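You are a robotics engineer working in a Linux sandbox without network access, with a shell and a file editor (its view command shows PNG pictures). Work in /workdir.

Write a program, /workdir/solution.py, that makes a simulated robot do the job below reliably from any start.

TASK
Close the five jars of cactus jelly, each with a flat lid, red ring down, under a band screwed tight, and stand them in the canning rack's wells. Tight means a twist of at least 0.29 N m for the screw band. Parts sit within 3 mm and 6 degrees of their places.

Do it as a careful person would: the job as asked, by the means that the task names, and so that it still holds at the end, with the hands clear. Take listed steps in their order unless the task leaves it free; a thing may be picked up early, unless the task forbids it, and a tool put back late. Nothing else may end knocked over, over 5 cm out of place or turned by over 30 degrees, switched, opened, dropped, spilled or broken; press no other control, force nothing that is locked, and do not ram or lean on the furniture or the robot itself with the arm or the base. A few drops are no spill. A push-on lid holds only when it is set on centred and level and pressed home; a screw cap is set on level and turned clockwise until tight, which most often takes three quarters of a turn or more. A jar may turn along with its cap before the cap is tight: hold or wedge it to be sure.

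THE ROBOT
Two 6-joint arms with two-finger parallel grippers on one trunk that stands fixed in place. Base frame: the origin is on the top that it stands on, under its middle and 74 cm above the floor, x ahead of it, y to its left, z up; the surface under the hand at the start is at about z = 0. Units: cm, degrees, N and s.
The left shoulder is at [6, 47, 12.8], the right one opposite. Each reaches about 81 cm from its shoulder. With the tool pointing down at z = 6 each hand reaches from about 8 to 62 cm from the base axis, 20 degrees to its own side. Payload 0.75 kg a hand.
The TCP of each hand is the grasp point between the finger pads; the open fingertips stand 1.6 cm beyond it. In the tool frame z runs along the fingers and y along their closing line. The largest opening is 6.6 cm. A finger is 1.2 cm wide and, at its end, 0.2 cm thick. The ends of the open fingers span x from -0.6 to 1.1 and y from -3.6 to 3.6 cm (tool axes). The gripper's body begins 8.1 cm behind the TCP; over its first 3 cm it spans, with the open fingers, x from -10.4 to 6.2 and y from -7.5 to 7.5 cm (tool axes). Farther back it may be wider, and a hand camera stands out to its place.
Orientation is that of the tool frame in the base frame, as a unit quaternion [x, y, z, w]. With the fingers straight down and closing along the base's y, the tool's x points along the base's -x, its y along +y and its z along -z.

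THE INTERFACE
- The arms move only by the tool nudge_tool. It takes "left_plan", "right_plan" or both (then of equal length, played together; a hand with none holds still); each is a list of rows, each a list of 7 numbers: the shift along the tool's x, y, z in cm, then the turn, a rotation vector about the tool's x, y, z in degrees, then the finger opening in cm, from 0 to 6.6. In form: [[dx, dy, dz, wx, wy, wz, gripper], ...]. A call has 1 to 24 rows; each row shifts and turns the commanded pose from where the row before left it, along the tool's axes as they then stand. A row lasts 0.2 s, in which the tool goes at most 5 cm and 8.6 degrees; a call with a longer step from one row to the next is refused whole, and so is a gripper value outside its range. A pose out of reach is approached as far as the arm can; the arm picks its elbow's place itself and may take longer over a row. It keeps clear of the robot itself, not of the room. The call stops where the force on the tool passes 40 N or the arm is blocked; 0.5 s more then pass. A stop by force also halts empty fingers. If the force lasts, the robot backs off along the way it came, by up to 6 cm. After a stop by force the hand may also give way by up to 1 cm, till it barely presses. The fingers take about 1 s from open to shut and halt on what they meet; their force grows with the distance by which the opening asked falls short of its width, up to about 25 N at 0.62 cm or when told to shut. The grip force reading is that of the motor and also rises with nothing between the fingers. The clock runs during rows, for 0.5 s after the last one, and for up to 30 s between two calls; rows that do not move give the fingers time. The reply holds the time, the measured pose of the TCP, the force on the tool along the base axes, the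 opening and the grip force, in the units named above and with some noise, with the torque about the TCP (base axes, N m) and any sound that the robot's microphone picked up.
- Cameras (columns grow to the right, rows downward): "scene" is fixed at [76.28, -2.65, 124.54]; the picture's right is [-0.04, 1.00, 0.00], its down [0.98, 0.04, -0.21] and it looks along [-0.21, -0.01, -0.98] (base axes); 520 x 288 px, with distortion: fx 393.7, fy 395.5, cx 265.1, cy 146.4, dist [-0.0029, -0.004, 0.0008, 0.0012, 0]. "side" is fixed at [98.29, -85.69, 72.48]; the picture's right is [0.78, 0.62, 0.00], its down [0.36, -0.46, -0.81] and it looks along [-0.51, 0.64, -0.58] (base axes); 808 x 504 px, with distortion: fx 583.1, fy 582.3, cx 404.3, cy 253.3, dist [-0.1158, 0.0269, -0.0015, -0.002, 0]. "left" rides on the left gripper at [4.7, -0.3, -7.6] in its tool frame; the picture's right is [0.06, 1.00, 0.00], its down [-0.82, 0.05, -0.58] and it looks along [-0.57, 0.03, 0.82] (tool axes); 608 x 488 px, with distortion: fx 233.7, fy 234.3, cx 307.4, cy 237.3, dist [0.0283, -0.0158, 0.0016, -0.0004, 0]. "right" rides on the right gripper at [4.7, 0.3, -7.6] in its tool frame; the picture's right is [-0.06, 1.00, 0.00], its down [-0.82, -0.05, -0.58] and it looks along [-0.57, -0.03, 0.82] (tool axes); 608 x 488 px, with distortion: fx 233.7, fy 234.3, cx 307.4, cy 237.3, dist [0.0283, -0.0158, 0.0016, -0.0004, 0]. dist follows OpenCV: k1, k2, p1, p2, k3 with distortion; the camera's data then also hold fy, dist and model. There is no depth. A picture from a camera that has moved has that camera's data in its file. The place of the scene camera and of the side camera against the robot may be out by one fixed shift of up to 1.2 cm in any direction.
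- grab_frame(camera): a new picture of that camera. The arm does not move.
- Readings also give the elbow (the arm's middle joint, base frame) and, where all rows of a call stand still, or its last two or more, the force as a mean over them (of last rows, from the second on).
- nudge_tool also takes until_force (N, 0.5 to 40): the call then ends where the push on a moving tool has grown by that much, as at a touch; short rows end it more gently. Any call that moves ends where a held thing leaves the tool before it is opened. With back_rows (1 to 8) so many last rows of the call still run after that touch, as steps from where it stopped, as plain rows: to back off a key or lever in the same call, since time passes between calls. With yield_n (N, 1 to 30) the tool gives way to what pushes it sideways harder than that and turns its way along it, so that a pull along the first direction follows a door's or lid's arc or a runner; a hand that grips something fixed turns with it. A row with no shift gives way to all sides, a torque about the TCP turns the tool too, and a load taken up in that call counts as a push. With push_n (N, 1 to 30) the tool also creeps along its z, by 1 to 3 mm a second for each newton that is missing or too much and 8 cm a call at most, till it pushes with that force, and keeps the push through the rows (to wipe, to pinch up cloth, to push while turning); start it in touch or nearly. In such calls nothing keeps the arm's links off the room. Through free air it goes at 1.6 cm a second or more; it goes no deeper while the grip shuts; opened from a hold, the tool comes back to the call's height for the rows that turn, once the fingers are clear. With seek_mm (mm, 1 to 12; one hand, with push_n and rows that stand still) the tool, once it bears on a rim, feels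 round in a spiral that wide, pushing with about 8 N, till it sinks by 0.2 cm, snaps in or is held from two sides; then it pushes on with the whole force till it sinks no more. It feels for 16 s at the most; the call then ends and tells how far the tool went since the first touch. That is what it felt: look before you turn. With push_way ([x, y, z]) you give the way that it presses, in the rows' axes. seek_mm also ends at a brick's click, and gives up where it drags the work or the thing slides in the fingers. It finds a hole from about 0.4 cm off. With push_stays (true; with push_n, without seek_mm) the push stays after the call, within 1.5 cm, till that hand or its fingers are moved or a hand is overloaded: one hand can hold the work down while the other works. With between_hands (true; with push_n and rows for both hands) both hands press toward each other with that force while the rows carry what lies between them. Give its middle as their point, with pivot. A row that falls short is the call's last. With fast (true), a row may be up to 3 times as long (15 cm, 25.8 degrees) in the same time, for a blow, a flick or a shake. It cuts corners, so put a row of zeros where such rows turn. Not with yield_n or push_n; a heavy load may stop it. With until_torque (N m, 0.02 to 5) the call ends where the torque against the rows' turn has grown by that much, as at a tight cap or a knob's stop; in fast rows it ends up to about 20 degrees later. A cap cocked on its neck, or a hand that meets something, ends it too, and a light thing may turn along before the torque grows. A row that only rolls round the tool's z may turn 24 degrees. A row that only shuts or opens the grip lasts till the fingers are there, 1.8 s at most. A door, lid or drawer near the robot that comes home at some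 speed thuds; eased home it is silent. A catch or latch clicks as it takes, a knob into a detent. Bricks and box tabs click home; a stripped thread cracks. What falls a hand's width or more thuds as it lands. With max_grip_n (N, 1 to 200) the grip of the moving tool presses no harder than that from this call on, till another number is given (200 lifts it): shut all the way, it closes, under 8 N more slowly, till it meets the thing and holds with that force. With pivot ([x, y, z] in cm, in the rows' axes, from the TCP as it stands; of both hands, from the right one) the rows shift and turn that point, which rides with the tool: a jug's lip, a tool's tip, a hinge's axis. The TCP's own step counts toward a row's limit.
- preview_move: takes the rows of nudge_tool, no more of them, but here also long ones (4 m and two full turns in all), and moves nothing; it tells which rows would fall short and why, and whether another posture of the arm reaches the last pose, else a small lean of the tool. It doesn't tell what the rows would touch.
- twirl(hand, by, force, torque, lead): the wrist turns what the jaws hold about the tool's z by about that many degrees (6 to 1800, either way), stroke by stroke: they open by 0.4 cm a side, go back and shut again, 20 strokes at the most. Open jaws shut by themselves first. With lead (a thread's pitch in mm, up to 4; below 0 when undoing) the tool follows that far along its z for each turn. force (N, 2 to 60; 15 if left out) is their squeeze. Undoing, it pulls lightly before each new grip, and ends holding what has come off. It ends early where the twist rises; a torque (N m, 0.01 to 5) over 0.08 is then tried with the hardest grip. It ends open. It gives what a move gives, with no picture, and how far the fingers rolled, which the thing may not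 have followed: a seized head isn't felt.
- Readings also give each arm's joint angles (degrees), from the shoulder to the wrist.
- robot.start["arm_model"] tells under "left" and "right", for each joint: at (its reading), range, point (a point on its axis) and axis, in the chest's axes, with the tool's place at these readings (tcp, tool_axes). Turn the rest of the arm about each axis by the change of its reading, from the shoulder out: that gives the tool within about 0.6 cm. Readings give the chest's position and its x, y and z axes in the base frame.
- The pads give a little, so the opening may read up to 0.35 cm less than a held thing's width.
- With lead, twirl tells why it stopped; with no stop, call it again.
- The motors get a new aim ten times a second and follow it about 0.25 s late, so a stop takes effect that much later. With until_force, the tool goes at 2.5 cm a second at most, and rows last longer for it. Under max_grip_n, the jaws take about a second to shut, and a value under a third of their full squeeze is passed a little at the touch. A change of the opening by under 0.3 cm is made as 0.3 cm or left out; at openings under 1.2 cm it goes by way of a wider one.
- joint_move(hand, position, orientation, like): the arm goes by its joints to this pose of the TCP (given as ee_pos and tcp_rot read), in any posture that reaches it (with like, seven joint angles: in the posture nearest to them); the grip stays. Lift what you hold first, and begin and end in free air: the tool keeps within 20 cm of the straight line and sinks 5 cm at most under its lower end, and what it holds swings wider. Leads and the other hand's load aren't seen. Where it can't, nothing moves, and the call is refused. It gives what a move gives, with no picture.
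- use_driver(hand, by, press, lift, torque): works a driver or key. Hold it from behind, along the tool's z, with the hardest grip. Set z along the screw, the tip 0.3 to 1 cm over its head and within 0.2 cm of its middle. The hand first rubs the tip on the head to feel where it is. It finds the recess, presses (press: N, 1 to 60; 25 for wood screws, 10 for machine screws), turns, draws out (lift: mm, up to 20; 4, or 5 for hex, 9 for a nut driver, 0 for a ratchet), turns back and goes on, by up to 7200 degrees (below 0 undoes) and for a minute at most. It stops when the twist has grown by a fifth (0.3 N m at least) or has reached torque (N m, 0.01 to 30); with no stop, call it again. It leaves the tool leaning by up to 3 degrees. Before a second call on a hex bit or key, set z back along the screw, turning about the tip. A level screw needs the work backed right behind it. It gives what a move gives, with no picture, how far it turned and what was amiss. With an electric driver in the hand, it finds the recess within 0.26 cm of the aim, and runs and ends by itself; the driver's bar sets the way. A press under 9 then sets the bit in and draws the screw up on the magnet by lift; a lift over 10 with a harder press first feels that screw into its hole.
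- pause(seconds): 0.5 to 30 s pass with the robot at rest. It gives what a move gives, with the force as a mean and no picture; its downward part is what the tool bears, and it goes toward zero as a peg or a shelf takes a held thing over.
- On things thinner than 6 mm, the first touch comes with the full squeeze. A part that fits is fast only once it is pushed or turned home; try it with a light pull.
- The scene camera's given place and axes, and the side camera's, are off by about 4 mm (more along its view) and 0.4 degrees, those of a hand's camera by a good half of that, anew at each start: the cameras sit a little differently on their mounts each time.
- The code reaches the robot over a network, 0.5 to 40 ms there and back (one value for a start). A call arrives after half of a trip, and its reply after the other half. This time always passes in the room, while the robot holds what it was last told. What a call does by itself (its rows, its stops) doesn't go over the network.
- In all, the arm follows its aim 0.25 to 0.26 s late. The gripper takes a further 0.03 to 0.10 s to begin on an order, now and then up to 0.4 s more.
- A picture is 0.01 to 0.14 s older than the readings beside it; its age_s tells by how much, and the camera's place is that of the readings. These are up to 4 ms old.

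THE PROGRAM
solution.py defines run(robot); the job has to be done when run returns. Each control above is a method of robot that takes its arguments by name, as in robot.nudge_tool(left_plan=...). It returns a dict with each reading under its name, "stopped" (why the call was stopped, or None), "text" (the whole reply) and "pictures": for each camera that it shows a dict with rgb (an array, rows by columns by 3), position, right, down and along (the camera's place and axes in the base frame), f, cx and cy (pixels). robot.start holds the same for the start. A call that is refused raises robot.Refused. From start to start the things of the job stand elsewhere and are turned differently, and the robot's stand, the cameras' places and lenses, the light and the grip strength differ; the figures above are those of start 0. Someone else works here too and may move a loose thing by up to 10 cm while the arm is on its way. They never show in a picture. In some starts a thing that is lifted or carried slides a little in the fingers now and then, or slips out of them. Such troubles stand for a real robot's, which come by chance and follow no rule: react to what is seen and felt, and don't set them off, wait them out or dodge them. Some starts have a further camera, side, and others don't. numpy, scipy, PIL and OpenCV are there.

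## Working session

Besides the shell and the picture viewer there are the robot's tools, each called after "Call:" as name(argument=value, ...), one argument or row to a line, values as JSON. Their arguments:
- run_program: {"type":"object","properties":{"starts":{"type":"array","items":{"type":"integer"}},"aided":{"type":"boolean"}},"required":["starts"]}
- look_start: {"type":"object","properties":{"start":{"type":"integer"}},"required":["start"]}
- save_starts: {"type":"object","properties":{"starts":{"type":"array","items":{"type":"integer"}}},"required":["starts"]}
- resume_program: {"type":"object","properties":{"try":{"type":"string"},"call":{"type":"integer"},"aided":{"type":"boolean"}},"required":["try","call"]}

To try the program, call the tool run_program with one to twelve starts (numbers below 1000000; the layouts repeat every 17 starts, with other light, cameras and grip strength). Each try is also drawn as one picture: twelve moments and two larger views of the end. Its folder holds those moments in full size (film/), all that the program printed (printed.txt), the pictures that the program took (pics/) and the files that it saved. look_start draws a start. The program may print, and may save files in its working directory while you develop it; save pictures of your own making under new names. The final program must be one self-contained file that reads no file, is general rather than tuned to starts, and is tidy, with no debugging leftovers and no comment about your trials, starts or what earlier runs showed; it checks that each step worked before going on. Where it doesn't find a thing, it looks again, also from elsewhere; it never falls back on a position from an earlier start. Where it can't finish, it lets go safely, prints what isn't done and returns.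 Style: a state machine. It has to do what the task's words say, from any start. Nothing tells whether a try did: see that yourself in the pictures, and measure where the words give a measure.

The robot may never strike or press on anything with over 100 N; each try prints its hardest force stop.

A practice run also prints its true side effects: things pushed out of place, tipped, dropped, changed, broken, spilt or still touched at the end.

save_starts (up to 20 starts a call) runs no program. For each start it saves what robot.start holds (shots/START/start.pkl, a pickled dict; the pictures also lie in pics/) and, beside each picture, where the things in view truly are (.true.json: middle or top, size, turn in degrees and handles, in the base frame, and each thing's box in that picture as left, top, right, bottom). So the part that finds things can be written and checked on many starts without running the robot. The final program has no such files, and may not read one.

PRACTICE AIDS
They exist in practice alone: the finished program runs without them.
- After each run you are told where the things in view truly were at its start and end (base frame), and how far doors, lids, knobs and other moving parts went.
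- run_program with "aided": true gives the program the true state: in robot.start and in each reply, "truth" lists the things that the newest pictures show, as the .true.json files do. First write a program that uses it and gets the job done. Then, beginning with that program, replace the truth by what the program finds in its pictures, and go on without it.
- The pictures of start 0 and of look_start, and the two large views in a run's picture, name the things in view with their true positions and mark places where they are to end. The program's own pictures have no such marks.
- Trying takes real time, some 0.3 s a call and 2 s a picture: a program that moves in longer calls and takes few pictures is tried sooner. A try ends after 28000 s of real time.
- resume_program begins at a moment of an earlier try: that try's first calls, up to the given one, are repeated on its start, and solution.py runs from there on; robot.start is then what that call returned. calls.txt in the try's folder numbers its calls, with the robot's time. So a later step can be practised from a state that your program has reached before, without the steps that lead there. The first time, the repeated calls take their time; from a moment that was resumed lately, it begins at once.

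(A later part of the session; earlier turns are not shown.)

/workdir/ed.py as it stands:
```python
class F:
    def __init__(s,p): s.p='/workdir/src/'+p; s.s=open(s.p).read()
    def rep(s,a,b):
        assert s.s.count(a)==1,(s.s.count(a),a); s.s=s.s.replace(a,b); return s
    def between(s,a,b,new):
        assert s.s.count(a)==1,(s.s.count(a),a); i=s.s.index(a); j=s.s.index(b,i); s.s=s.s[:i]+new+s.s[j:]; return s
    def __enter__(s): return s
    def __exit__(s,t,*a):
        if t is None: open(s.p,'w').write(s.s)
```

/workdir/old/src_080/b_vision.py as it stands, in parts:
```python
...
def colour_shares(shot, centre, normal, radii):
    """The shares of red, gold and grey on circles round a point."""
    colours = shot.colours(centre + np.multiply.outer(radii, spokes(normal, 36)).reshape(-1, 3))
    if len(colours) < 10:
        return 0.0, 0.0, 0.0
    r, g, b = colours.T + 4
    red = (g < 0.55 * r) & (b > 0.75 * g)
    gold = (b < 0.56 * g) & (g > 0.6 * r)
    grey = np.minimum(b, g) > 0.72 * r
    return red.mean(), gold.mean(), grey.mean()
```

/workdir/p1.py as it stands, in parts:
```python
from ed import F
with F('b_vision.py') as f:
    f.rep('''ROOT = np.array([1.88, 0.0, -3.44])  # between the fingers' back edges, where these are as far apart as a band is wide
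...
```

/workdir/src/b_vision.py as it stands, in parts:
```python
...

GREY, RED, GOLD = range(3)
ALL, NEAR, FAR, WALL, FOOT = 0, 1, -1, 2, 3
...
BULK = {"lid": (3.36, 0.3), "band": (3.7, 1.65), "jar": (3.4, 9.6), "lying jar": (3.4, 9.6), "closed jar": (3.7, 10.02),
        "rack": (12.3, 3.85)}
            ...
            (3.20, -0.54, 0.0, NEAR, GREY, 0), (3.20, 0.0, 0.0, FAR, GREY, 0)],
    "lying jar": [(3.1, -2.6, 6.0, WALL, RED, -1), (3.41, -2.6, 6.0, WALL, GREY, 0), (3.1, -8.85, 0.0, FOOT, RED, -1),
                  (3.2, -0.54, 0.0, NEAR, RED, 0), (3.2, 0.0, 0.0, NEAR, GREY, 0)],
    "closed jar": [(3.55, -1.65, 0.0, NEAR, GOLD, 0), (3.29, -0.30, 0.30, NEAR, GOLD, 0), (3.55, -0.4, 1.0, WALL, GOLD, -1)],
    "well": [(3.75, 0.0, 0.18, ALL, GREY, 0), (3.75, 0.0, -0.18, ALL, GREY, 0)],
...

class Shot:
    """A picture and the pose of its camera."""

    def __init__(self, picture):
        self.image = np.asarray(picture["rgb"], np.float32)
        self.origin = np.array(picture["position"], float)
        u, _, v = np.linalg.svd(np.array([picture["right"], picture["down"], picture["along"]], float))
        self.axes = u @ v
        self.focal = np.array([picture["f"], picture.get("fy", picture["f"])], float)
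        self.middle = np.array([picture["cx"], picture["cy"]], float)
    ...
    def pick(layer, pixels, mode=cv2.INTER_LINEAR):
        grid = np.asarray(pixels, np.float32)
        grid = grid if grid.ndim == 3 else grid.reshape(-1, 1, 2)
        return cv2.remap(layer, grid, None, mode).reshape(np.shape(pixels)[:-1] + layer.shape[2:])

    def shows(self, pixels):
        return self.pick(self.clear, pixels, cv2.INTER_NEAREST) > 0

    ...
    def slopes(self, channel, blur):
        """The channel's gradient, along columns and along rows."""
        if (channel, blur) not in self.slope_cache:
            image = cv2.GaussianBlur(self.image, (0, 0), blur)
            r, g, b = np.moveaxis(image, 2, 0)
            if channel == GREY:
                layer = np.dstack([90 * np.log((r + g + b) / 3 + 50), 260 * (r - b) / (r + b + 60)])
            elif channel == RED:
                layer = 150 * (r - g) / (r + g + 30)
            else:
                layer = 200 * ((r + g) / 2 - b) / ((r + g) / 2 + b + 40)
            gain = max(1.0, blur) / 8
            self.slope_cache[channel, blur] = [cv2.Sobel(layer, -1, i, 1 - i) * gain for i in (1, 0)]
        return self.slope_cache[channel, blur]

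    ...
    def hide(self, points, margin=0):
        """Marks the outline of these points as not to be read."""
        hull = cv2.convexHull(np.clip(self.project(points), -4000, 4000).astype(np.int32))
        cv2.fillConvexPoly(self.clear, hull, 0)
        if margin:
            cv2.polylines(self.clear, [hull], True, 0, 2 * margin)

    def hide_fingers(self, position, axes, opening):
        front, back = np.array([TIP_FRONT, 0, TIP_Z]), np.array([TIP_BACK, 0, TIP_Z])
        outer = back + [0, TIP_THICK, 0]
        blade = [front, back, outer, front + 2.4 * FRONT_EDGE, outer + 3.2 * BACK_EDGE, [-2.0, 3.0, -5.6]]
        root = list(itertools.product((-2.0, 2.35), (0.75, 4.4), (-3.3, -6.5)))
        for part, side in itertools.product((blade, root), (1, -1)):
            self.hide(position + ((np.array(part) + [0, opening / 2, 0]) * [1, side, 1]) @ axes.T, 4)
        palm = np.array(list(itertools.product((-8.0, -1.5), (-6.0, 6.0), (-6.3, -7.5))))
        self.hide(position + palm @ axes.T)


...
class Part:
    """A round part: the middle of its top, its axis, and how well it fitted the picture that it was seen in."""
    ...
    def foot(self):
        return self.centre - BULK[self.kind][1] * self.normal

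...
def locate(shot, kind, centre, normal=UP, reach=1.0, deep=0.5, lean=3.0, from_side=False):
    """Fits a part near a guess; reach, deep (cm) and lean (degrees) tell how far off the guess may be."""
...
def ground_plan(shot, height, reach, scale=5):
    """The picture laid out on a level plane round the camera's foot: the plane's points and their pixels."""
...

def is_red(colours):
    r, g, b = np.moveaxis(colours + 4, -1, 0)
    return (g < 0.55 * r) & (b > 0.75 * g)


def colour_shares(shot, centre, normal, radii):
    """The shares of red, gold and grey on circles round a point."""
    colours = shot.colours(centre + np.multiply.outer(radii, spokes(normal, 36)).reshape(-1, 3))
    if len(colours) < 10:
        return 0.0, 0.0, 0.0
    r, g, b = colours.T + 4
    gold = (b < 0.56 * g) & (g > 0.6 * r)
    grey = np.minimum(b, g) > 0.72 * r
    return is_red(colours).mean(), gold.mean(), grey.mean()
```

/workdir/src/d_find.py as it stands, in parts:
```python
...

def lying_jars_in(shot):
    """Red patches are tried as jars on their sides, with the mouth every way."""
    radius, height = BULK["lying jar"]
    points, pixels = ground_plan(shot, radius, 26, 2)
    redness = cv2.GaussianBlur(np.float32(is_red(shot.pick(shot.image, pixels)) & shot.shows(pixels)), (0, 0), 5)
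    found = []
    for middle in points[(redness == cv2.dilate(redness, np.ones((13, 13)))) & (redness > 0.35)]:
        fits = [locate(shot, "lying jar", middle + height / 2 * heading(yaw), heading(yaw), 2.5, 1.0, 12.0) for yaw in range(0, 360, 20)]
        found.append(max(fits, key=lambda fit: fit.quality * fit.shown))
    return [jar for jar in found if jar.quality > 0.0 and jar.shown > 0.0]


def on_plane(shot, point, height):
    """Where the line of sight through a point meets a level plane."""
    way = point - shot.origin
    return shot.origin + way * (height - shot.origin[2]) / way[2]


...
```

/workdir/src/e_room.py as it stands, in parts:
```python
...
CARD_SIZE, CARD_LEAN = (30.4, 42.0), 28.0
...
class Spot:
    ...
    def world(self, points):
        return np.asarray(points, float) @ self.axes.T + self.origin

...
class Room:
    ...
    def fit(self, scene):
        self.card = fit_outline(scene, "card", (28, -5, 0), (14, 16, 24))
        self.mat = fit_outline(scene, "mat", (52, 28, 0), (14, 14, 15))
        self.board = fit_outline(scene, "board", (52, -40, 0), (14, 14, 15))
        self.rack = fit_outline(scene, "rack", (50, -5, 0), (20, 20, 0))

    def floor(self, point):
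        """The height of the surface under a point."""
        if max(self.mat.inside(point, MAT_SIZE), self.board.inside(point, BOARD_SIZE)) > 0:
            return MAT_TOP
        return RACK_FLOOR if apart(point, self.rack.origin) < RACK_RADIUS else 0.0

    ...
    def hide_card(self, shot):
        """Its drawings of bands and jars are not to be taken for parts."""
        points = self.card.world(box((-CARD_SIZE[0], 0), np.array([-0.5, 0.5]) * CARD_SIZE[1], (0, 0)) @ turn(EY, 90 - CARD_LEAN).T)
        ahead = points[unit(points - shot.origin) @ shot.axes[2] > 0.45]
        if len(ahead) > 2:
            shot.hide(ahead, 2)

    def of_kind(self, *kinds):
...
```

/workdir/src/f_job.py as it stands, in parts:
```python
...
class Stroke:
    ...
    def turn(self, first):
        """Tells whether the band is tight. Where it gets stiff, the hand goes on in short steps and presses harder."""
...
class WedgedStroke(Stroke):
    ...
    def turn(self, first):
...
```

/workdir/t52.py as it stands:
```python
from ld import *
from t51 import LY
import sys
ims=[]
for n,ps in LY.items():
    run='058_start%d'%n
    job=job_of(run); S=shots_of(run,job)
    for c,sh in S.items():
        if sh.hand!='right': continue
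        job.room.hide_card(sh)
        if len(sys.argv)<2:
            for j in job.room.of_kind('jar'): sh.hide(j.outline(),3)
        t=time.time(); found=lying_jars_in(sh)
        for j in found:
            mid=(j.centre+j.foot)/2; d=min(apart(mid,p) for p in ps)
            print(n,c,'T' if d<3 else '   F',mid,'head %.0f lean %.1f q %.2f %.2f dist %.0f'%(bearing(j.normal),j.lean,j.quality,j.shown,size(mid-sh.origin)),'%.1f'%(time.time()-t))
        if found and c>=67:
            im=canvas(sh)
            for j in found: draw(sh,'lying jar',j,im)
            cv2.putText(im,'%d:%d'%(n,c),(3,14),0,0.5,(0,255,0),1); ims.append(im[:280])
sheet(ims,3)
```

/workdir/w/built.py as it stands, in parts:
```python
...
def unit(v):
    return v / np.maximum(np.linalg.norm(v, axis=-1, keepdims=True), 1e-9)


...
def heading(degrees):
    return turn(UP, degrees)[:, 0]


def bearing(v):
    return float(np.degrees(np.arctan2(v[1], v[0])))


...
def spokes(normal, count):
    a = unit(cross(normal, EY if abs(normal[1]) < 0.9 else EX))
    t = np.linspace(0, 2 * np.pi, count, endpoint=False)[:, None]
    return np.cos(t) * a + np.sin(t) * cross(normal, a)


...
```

View /workdir/w/a.png

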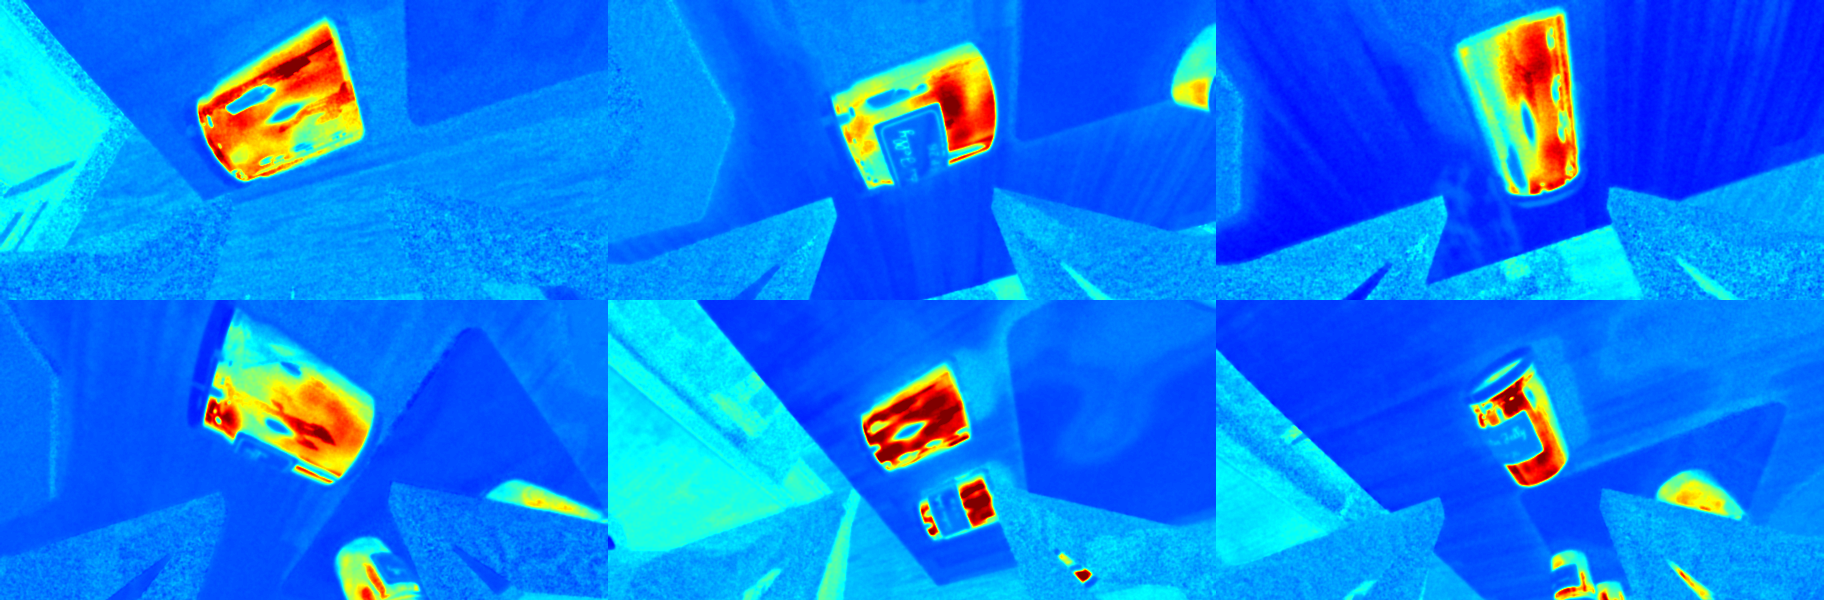

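```bash
cd /workdir; cat > p.py <<'EOF'
from ed import F
with F('b_vision.py') as f:
    f.rep('GREY, RED, GOLD = range(3)','GREY, RED, GOLD, JELLY = range(4)')
    f.rep('''    "lying jar": [(3.1, -2.6, 6.0, WALL, RED, -1), (3.41, -2.6, 6.0, WALL, GREY, 0), (3.1, -8.85, 0.0, FOOT, RED, -1),
                  (3.2, -0.54, 0.0, NEAR, RED, 0), (3.2, 0.0, 0.0, NEAR, GREY, 0)],
''','''    "lying jar": [(3.05, -2.4, 6.2, WALL, JELLY, -1), (3.05, -8.85, 0.0, FOOT, JELLY, -1), (2.85, -0.7, 0.0, NEAR, JELLY, 0)],
''')
    f.rep('''            elif channel == RED:
''','''            elif channel == JELLY:
                layer = 60 * jelly_share(image)
            elif channel == RED:
''')
    f.rep('''def is_red(colours):
    r, g, b = np.moveaxis(colours + 4, -1, 0)
    return (g < 0.55 * r) & (b > 0.75 * g)


''','')
    f.rep('''    gold = (b < 0.56''','''    red = (g < 0.55 * r) & (b > 0.75 * g)
    gold = (b < 0.56''')
    f.rep('return is_red(colours).mean(), gold','return red.mean(), gold')
    f.rep('''class Shot:
''','''def jelly_share(colours):
    """Even behind the glass's reflections, jelly is less green than wood, board or label."""
    r, g, b = np.moveaxis(colours, -1, 0)
    return np.clip((r + b - 2 * g) / (r + b + 2 * g + 60) / 0.1 - 0.2, 0, 1)


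class Shot:
''')
with F('d_find.py') as f:
    f.between('def lying_jars_in(','def on_plane(','''def lying_jars_in(shot):
    """Patches of jelly are tried as jars on their sides, turned every way."""
    radius, height = BULK["lying jar"]
    points, pixels = ground_plan(shot, radius, 26, 2)
    jelly = cv2.GaussianBlur(np.float32(jelly_share(shot.pick(shot.image, pixels)) > 0.8) * shot.shows(pixels), (0, 0), 6)
    found = []
    for middle in points[(jelly == cv2.dilate(jelly, np.ones((13, 13)))) & (jelly > 0.2)]:
        fits = [locate(shot, "lying jar", middle + height / 2 * heading(yaw), heading(yaw), 3.5, 0.6, 10.0) for yaw in range(0, 360, 20)]
        found.append(max(fits, key=lambda fit: fit.quality * fit.shown))
    return [jar for jar in found if jar.quality > 0.0 and jar.shown > 0.0]


''')
EOF
python p.py; sed -i 's/if len(sys.argv)<2:/if True:/; s/for j in job.room.of_kind(.jar.): sh.hide(j.outline(),3)/for j in job.room.of_kind("jar"):\n                if min(apart(j.centre,p) for p in ps)>8: sh.hide(j.outline(),3)/' t52.py; OMP_NUM_THREADS=1 python t52.py
```

```text
0 33 T [ 32.   -56.9    2.55] head -87 lean 90.5 q 0.55 1.00 dist 44 0.3
0 35    F [ 31.21 -59.11   0.29] head -84 lean 83.2 q 0.51 1.00 dist 42 0.3
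0 41    F [ 31.18 -59.82   0.92] head -81 lean 79.4 q 0.46 0.66 dist 44 0.3
0 61 T [ 31.95 -55.64   4.13] head 90 lean 93.9 q 0.77 0.50 dist 29 0.3
0 67 T [ 32.67 -56.3    2.9 ] head -84 lean 98.3 q 0.82 1.00 dist 24 0.3
0 69 T [ 32.42 -56.29   3.22] head -88 lean 89.2 q 0.66 1.00 dist 17 0.3
4 29 T [ 63.87 -64.05   2.24] head -81 lean 94.6 q 0.85 0.81 dist 46 0.2
4 33 T [ 63.47 -63.67   3.03] head -83 lean 91.1 q 0.69 0.94 dist 42 0.2
4 35 T [ 63.5  -63.74   2.97] head -82 lean 92.8 q 0.74 1.00 dist 42 0.3
4 37 T [ 63.7  -63.91   2.88] head -80 lean 93.2 q 0.60 1.00 dist 41 0.3
4 39 T [ 63.69 -63.73   2.77] head -81 lean 93.0 q 0.80 0.68 dist 40 0.3
4 46 T [ 64.   -64.19   3.03] head -77 lean 91.9 q 0.66 1.00 dist 45 0.2
4 53 T [ 64.43 -64.81   2.02] head 101 lean 85.4 q 0.43 1.00 dist 42 0.3
4 55 T [ 63.33 -63.63   3.15] head -83 lean 94.2 q 0.91 0.76 dist 33 0.3
4 63 T [ 63.54 -63.46   2.83] head -81 lean 93.8 q 0.93 0.78 dist 34 0.3
4 69 T [ 63.32 -63.4    3.26] head -85 lean 87.5 q 0.63 1.00 dist 17 0.3
7 33 T [ 25.56 -38.25   0.38] head -172 lean 88.7 q 0.61 0.55 dist 42 0.2
7 39 T [ 27.45 -38.02   2.12] head 1 lean 88.7 q 0.70 0.43 dist 35 0.2
7 43 T [ 25.82 -37.39   1.63] head -178 lean 85.6 q 0.49 1.00 dist 34 0.3
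7 67 T [ 27.7  -38.41   2.73] head -177 lean 87.2 q 0.59 1.00 dist 24 0.3
7 69 T [ 27.69 -38.42   2.66] head -179 lean 87.1 q 0.56 0.91 dist 17 0.3
7 71 T [ 28.04 -38.59   1.78] head -180 lean 90.3 q 0.40 1.00 dist 18 0.3
11 32 T [ 27.26 -53.45   3.19] head -171 lean 92.2 q 0.77 1.00 dist 42 0.3
11 34 T [ 27.35 -53.05   3.44] head -173 lean 93.9 q 0.75 0.70 dist 42 0.2
11 36 T [ 27.91 -53.29   3.27] head 7 lean 91.6 q 0.67 0.58 dist 37 0.3
11 42 T [ 27.47 -53.22   3.56] head -172 lean 92.2 q 0.59 0.93 dist 39 0.3
11 73 T [ 27.68 -53.23   3.27] head -175 lean 84.2 q 0.53 1.00 dist 24 0.3
11 75 T [ 27.97 -53.23   2.74] head -176 lean 89.1 q 0.39 1.00 dist 18 0.3
15 29 T [ 44.84 -58.79   2.75] head -88 lean 93.4 q 0.73 1.00 dist 39 0.3
15 33 T [ 32.43 -59.13   2.77] head -92 lean 92.0 q 0.75 1.00 dist 44 0.5
15 33 T [ 44.33 -59.1    2.42] head 90 lean 97.3 q 0.68 1.00 dist 42 0.5
15 35    F [ 32.11 -62.29   1.56] head -94 lean 96.4 q 0.47 1.00 dist 42 0.3
15 41 T [ 32.11 -59.22   2.  ] head -95 lean 98.0 q 0.72 0.74 dist 42 0.3
15 46 T [ 45.39 -59.48   1.87] head -86 lean 92.6 q 0.54 1.00 dist 38 0.3
15 61 T [ 32.66 -58.19   3.85] head -88 lean 89.2 q 0.71 0.57 dist 30 0.5
15 61 T [ 45.12 -58.9    2.89] head -90 lean 87.8 q 0.69 1.00 dist 35 0.5
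15 63 T [ 44.78 -58.5    3.17] head -87 lean 97.0 q 0.69 0.91 dist 28 0.3
15 69 T [ 44.58 -58.43   3.66] head -89 lean 88.3 q 0.89 0.59 dist 17 0.3
15 73 T [ 33.21 -58.63   3.16] head -86 lean 99.0 q 0.75 1.00 dist 24 0.5
15 73 T [ 45.28 -58.65   3.13] head -85 lean 93.0 q 0.72 0.78 dist 31 0.5
```

View /workdir/w/a.png

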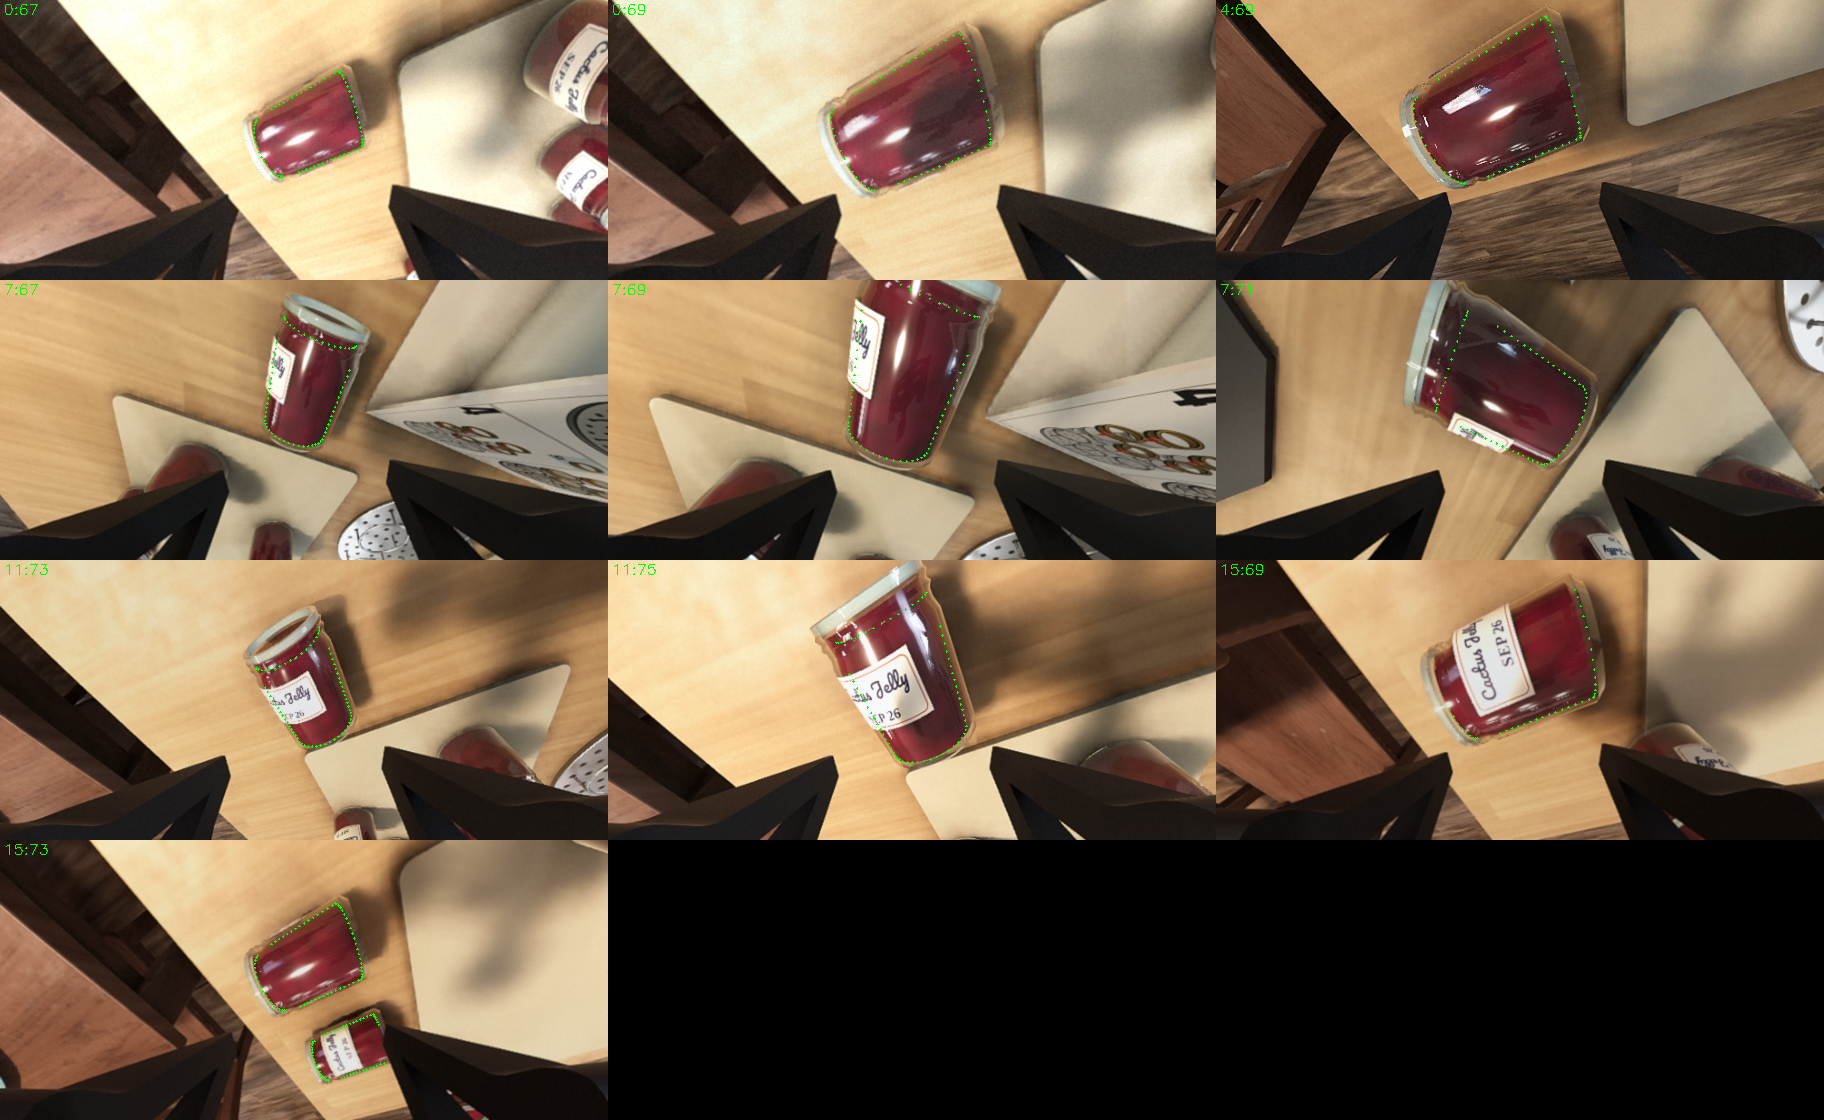

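```bash
cd /workdir; cat > p.py <<'EOF'
from ed import F
with F('b_vision.py') as f:
    f.rep('''    "lying jar": [(3.05, -2.4, 6.2, WALL, JELLY, -1), (3.05, -8.85, 0.0, FOOT, JELLY, -1), (2.85, -0.7, 0.0, NEAR, JELLY, 0)],
''','''    "lying jar": [(2.95, -2.4, 6.2, WALL, JELLY, -1), (2.95, -8.85, 0.0, FOOT, JELLY, -1), (2.85, -0.7, 0.0, NEAR, JELLY, 0),
                  (3.2, -0.54, 0.0, NEAR, GREY, 0), (3.2, 0.0, 0.0, NEAR, GREY, 0)],
''')
    f.rep('''    def hide_fingers(''','''    def hide_ahead(self, points, margin):
        """The same for a thing that may reach round behind the camera."""
        ahead = points[unit(points - self.origin) @ self.axes[2] > 0.45]
        if len(ahead) > 2:
            self.hide(ahead, margin)

    def hide_fingers(''')
with F('e_room.py') as f:
    f.rep('''        points = self.card.world(box((-CARD_SIZE[0], 0), np.array([-0.5, 0.5]) * CARD_SIZE[1], (0, 0)) @ turn(EY, 90 - CARD_LEAN).T)
        ahead = points[unit(points - shot.origin) @ shot.axes[2] > 0.45]
        if len(ahead) > 2:
            shot.hide(ahead, 2)
''','''        face = box((-CARD_SIZE[0], 0), np.array([-0.5, 0.5]) * CARD_SIZE[1], (0, 0))
        shot.hide_ahead(self.card.world(face @ turn(EY, 90 - CARD_LEAN).T), 2)
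''')
with F('d_find.py') as f:
    f.between('def lying_jars_in(','def on_plane(','''def rim_paleness(shot, jar):
    """A jar's mouth has a pale rim, while the wood shows through its foot."""
    out = spokes(jar.normal, 36)
    colours = shot.colours((jar.centre - 0.27 * jar.normal + 3.2 * out)[out @ unit(shot.origin - jar.centre) > 0.4])
    return np.median(colours[:, 2] / (colours[:, 0] + 15)) if len(colours) > 2 else 0.7


def locate_lying(shot, middle, yaw, floor, reach):
    """Fits a jar that lies on its side, by its middle and the heading of its mouth."""
    radius, height = BULK["lying jar"]
    for reach, deep, lean in ((reach, 0.6, 10.0), (0.5, 0.1, 3.0), (0.0, 0.1, 3.0)):
        jar = locate(shot, "lying jar", middle + height / 2 * heading(yaw), heading(yaw), reach, deep, lean)
        middle, yaw = on_plane(shot, (jar.centre + jar.foot) / 2, floor + radius), bearing(jar.normal)
    return Part("lying jar", middle + height / 2 * heading(yaw), heading(yaw), jar.quality, jar.shown)


def lying_jars_in(shot, floor):
    """Patches of jelly are tried as jars on their sides, turned every way. floor gives the height under a point."""
    points, pixels = ground_plan(shot, BULK["lying jar"][0], 26, 2)
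    jelly = cv2.GaussianBlur(np.float32(jelly_share(shot.pick(shot.image, pixels)) > 0.8) * shot.shows(pixels), (0, 0), 6)
    found = []
    for middle in points[(jelly == cv2.dilate(jelly, np.ones((13, 13)))) & (jelly > 0.2)]:
        fits = [locate_lying(shot, middle, yaw, floor(middle), 3.5) for yaw in range(0, 360, 20)]
        jar = max(fits, key=lambda fit: fit.quality * fit.shown)
        ways = [jar, locate_lying(shot, (jar.centre + jar.foot) / 2, bearing(-jar.normal), floor(middle), 0.6)]
        found.append(max(ways, key=lambda way: rim_paleness(shot, way) + 0.3 * way.quality))
        found[-1].info = [(round(float(rim_paleness(shot, way)), 2), round(float(way.quality), 2)) for way in ways]  # DEV
    return [jar for jar in found if jar.quality > 0.0 and jar.shown > 0.0]


''')
EOF
python p.py; sed -i 's/sh.hide(j.outline(),3)/sh.hide_ahead(j.outline(),3)/; s/lying_jars_in(sh)/lying_jars_in(sh,job.room.floor)/; s/,.%.1f.%(time.time()-t))/,"%.1f"%(time.time()-t),j.info)/' t52.py; OMP_NUM_THREADS=1 python t52.py
```

```text
0 33 T [ 32.25 -56.16   3.4 ] head -88 lean 90.0 q 0.41 1.00 dist 42 0.9 [(0.86, 0.41), (0.43, 0.35)]
0 35 T [ 32.39 -56.2    3.4 ] head -87 lean 90.0 q 0.55 1.00 dist 38 0.9 [(0.9, 0.55), (0.46, 0.43)]
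0 41 T [ 32.35 -56.2    3.4 ] head -86 lean 90.0 q 0.54 0.52 dist 40 0.9 [(0.7, 0.54), (0.43, 0.4)]
0 61 T [ 32.28 -56.22   3.4 ] head -89 lean 90.0 q 0.52 0.51 dist 30 0.9 [(0.93, 0.52), (0.5, 0.49)]
0 67 T [ 32.43 -56.11   3.4 ] head -87 lean 90.0 q 0.64 1.00 dist 23 0.9 [(0.93, 0.64), (0.6, 0.54)]
0 69 T [ 32.41 -56.24   3.4 ] head -89 lean 90.0 q 0.66 1.00 dist 17 1.1 [(0.93, 0.66), (0.56, 0.55)]
0 71 T [ 32.38 -56.2    3.4 ] head -88 lean 90.0 q 0.53 1.00 dist 17 1.0 [(0.93, 0.53), (0.55, 0.48)]
4 29 T [ 63.16 -63.67   3.4 ] head -83 lean 90.0 q 0.70 0.56 dist 45 0.8 [(0.47, 0.55), (0.7, 0.7)]
4 33 T [ 63.28 -63.37   3.4 ] head -84 lean 90.0 q 0.64 0.78 dist 41 0.8 [(0.78, 0.64), (0.44, 0.44)]
4 35 T [ 63.2  -63.34   3.4 ] head -85 lean 90.0 q 0.67 1.00 dist 41 0.8 [(0.76, 0.67), (0.46, 0.53)]
4 37 T [ 63.14 -63.36   3.4 ] head -84 lean 90.0 q 0.55 1.00 dist 40 0.8 [(0.8, 0.55), (0.45, 0.39)]
4 39 T [ 63.28 -63.48   3.4 ] head -82 lean 90.0 q 0.76 0.43 dist 40 0.9 [(0.5, 0.46), (0.7, 0.76)]
4 46 T [ 63.48 -63.53   3.4 ] head -79 lean 90.0 q 0.53 1.00 dist 44 0.8 [(0.81, 0.53), (0.45, 0.5)]
4 53 T [ 63.31 -63.41   3.4 ] head -80 lean 90.0 q 0.51 1.00 dist 40 0.9 [(0.82, 0.51), (0.45, 0.43)]
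4 55 T [ 63.23 -63.42   3.4 ] head -84 lean 90.0 q 0.61 1.00 dist 33 0.9 [(0.79, 0.61), (0.47, 0.39)]
4 63 T [ 63.08 -63.33   3.4 ] head -85 lean 90.0 q 0.64 1.00 dist 33 0.9 [(0.82, 0.64), (0.48, 0.52)]
4 67 T [ 63.22 -63.34   3.4 ] head -83 lean 90.0 q 0.64 1.00 dist 23 0.9 [(0.83, 0.64), (0.52, 0.5)]
4 69 T [ 63.24 -63.29   3.4 ] head -83 lean 90.0 q 0.52 1.00 dist 16 1.1 [(0.83, 0.52), (0.48, 0.38)]
4 71 T [ 63.19 -63.32   3.4 ] head -84 lean 90.0 q 0.59 1.00 dist 18 1.0 [(0.83, 0.59), (0.51, 0.46)]
7 33    F [ 25.63 -40.32   3.4 ] head -89 lean 90.0 q 0.54 0.25 dist 39 0.8 [(0.71, 0.4), (0.7, 0.54)]
7 43 T [ 27.13 -38.28   3.4 ] head -179 lean 90.0 q 0.55 0.99 dist 32 0.9 [(0.83, 0.55), (0.41, 0.4)]
7 67 T [ 27.31 -38.45   3.4 ] head -179 lean 90.0 q 0.63 1.00 dist 23 0.9 [(0.9, 0.63), (0.49, 0.39)]
7 69 T [ 27.32 -38.48   3.4 ] head -178 lean 90.0 q 0.49 0.62 dist 16 1.0 [(0.5, 0.36), (0.98, 0.49)]
7 71 T [ 27.24 -38.28   3.4 ] head -180 lean 90.0 q 0.50 0.93 dist 16 1.0 [(0.88, 0.5), (0.52, 0.35)]
11 32 T [ 27.44 -53.26   3.4 ] head -172 lean 90.0 q 0.68 1.00 dist 42 0.8 [(0.84, 0.68), (0.35, 0.36)]
11 34 T [ 27.43 -53.27   3.4 ] head -172 lean 90.0 q 0.60 0.62 dist 42 0.8 [(0.74, 0.6), (0.35, 0.39)]
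11 36 T [ 27.42 -53.25   3.4 ] head -173 lean 90.0 q 0.67 0.40 dist 37 0.9 [(0.34, 0.27), (0.7, 0.67)]
11 42 T [ 27.41 -53.36   3.4 ] head -172 lean 90.0 q 0.51 0.81 dist 39 0.8 [(0.75, 0.51), (0.34, 0.33)]
11 73 T [ 27.5  -53.21   3.4 ] head -173 lean 90.0 q 0.62 1.00 dist 23 0.9 [(0.55, 0.39), (0.85, 0.62)]
11 75 T [ 27.48 -53.26   3.4 ] head -172 lean 90.0 q 0.52 0.95 dist 17 0.9 [(0.51, 0.38), (0.89, 0.52)]
11 77 T [ 27.44 -53.29   3.4 ] head -173 lean 90.0 q 0.45 1.00 dist 17 1.0 [(0.55, 0.39), (0.84, 0.45)]
15 29 T [ 44.77 -58.41   3.4 ] head -88 lean 90.0 q 0.61 1.00 dist 38 0.8 [(0.77, 0.61), (0.38, 0.42)]
15 33 T [ 32.73 -58.51   3.4 ] head -91 lean 90.0 q 0.58 1.00 dist 43 1.6 [(0.72, 0.58), (0.3, 0.5)]
15 33 T [ 44.57 -58.44   3.4 ] head -88 lean 90.0 q 0.57 1.00 dist 40 1.6 [(0.73, 0.57), (0.31, 0.44)]
15 35 T [ 32.88 -58.53   3.4 ] head -90 lean 90.0 q 0.55 1.00 dist 39 0.8 [(0.75, 0.55), (0.35, 0.45)]
15 41 T [ 32.71 -58.28   3.4 ] head -93 lean 90.0 q 0.66 0.44 dist 40 0.9 [(0.7, 0.66), (0.33, 0.42)]
15 46 T [ 44.67 -58.41   3.4 ] head -88 lean 90.0 q 0.53 1.00 dist 36 0.8 [(0.73, 0.53), (0.34, 0.3)]
15 61 T [ 33.03 -58.42   3.4 ] head -91 lean 90.0 q 0.61 0.59 dist 31 1.7 [(0.76, 0.61), (0.4, 0.48)]
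15 61 T [ 44.83 -58.5    3.4 ] head -88 lean 90.0 q 0.64 1.00 dist 34 1.7 [(0.73, 0.64), (0.36, 0.46)]
15 63 T [ 44.76 -58.4    3.4 ] head -88 lean 90.0 q 0.64 0.95 dist 28 0.8 [(0.76, 0.64), (0.47, 0.52)]
15 67 T [ 44.79 -58.4    3.4 ] head -88 lean 90.0 q 0.60 1.00 dist 24 0.8 [(0.74, 0.6), (0.48, 0.52)]
15 69 T [ 44.75 -58.35   3.4 ] head -88 lean 90.0 q 0.59 1.00 dist 17 1.0 [(0.75, 0.59), (0.48, 0.4)]
15 71 T [ 32.71 -58.37   3.4 ] head -91 lean 90.0 q 0.75 0.44 dist 19 2.0 [(0.7, 0.75), (0.48, 0.54)]
15 71 T [ 44.69 -58.46   3.4 ] head -88 lean 90.0 q 0.62 1.00 dist 17 2.0 [(0.77, 0.62), (0.48, 0.41)]
15 73 T [ 33.05 -58.45   3.4 ] head -89 lean 90.0 q 0.56 1.00 dist 24 1.7 [(0.75, 0.56), (0.46, 0.56)]
15 73 T [ 45.06 -58.56   3.4 ] head -87 lean 90.0 q 0.61 0.87 dist 31 1.7 [(0.74, 0.61), (0.43, 0.59)]
15 75 T [ 32.92 -58.53   3.4 ] head -89 lean 90.0 q 0.47 1.00 dist 17 1.8 [(0.78, 0.47), (0.46, 0.46)]
15 75 T [ 44.92 -58.6    3.4 ] head -89 lean 90.0 q 0.51 0.78 dist 23 1.8 [(0.76, 0.51), (0.7, 0.6)]
15 77 T [ 32.98 -58.54   3.4 ] head -91 lean 90.0 q 0.47 1.00 dist 17 1.9 [(0.74, 0.47), (0.44, 0.41)]
15 77 T [ 44.91 -58.56   3.4 ] head -89 lean 90.0 q 0.48 0.77 dist 22 1.9 [(0.76, 0.48), (0.7, 0.52)]
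```

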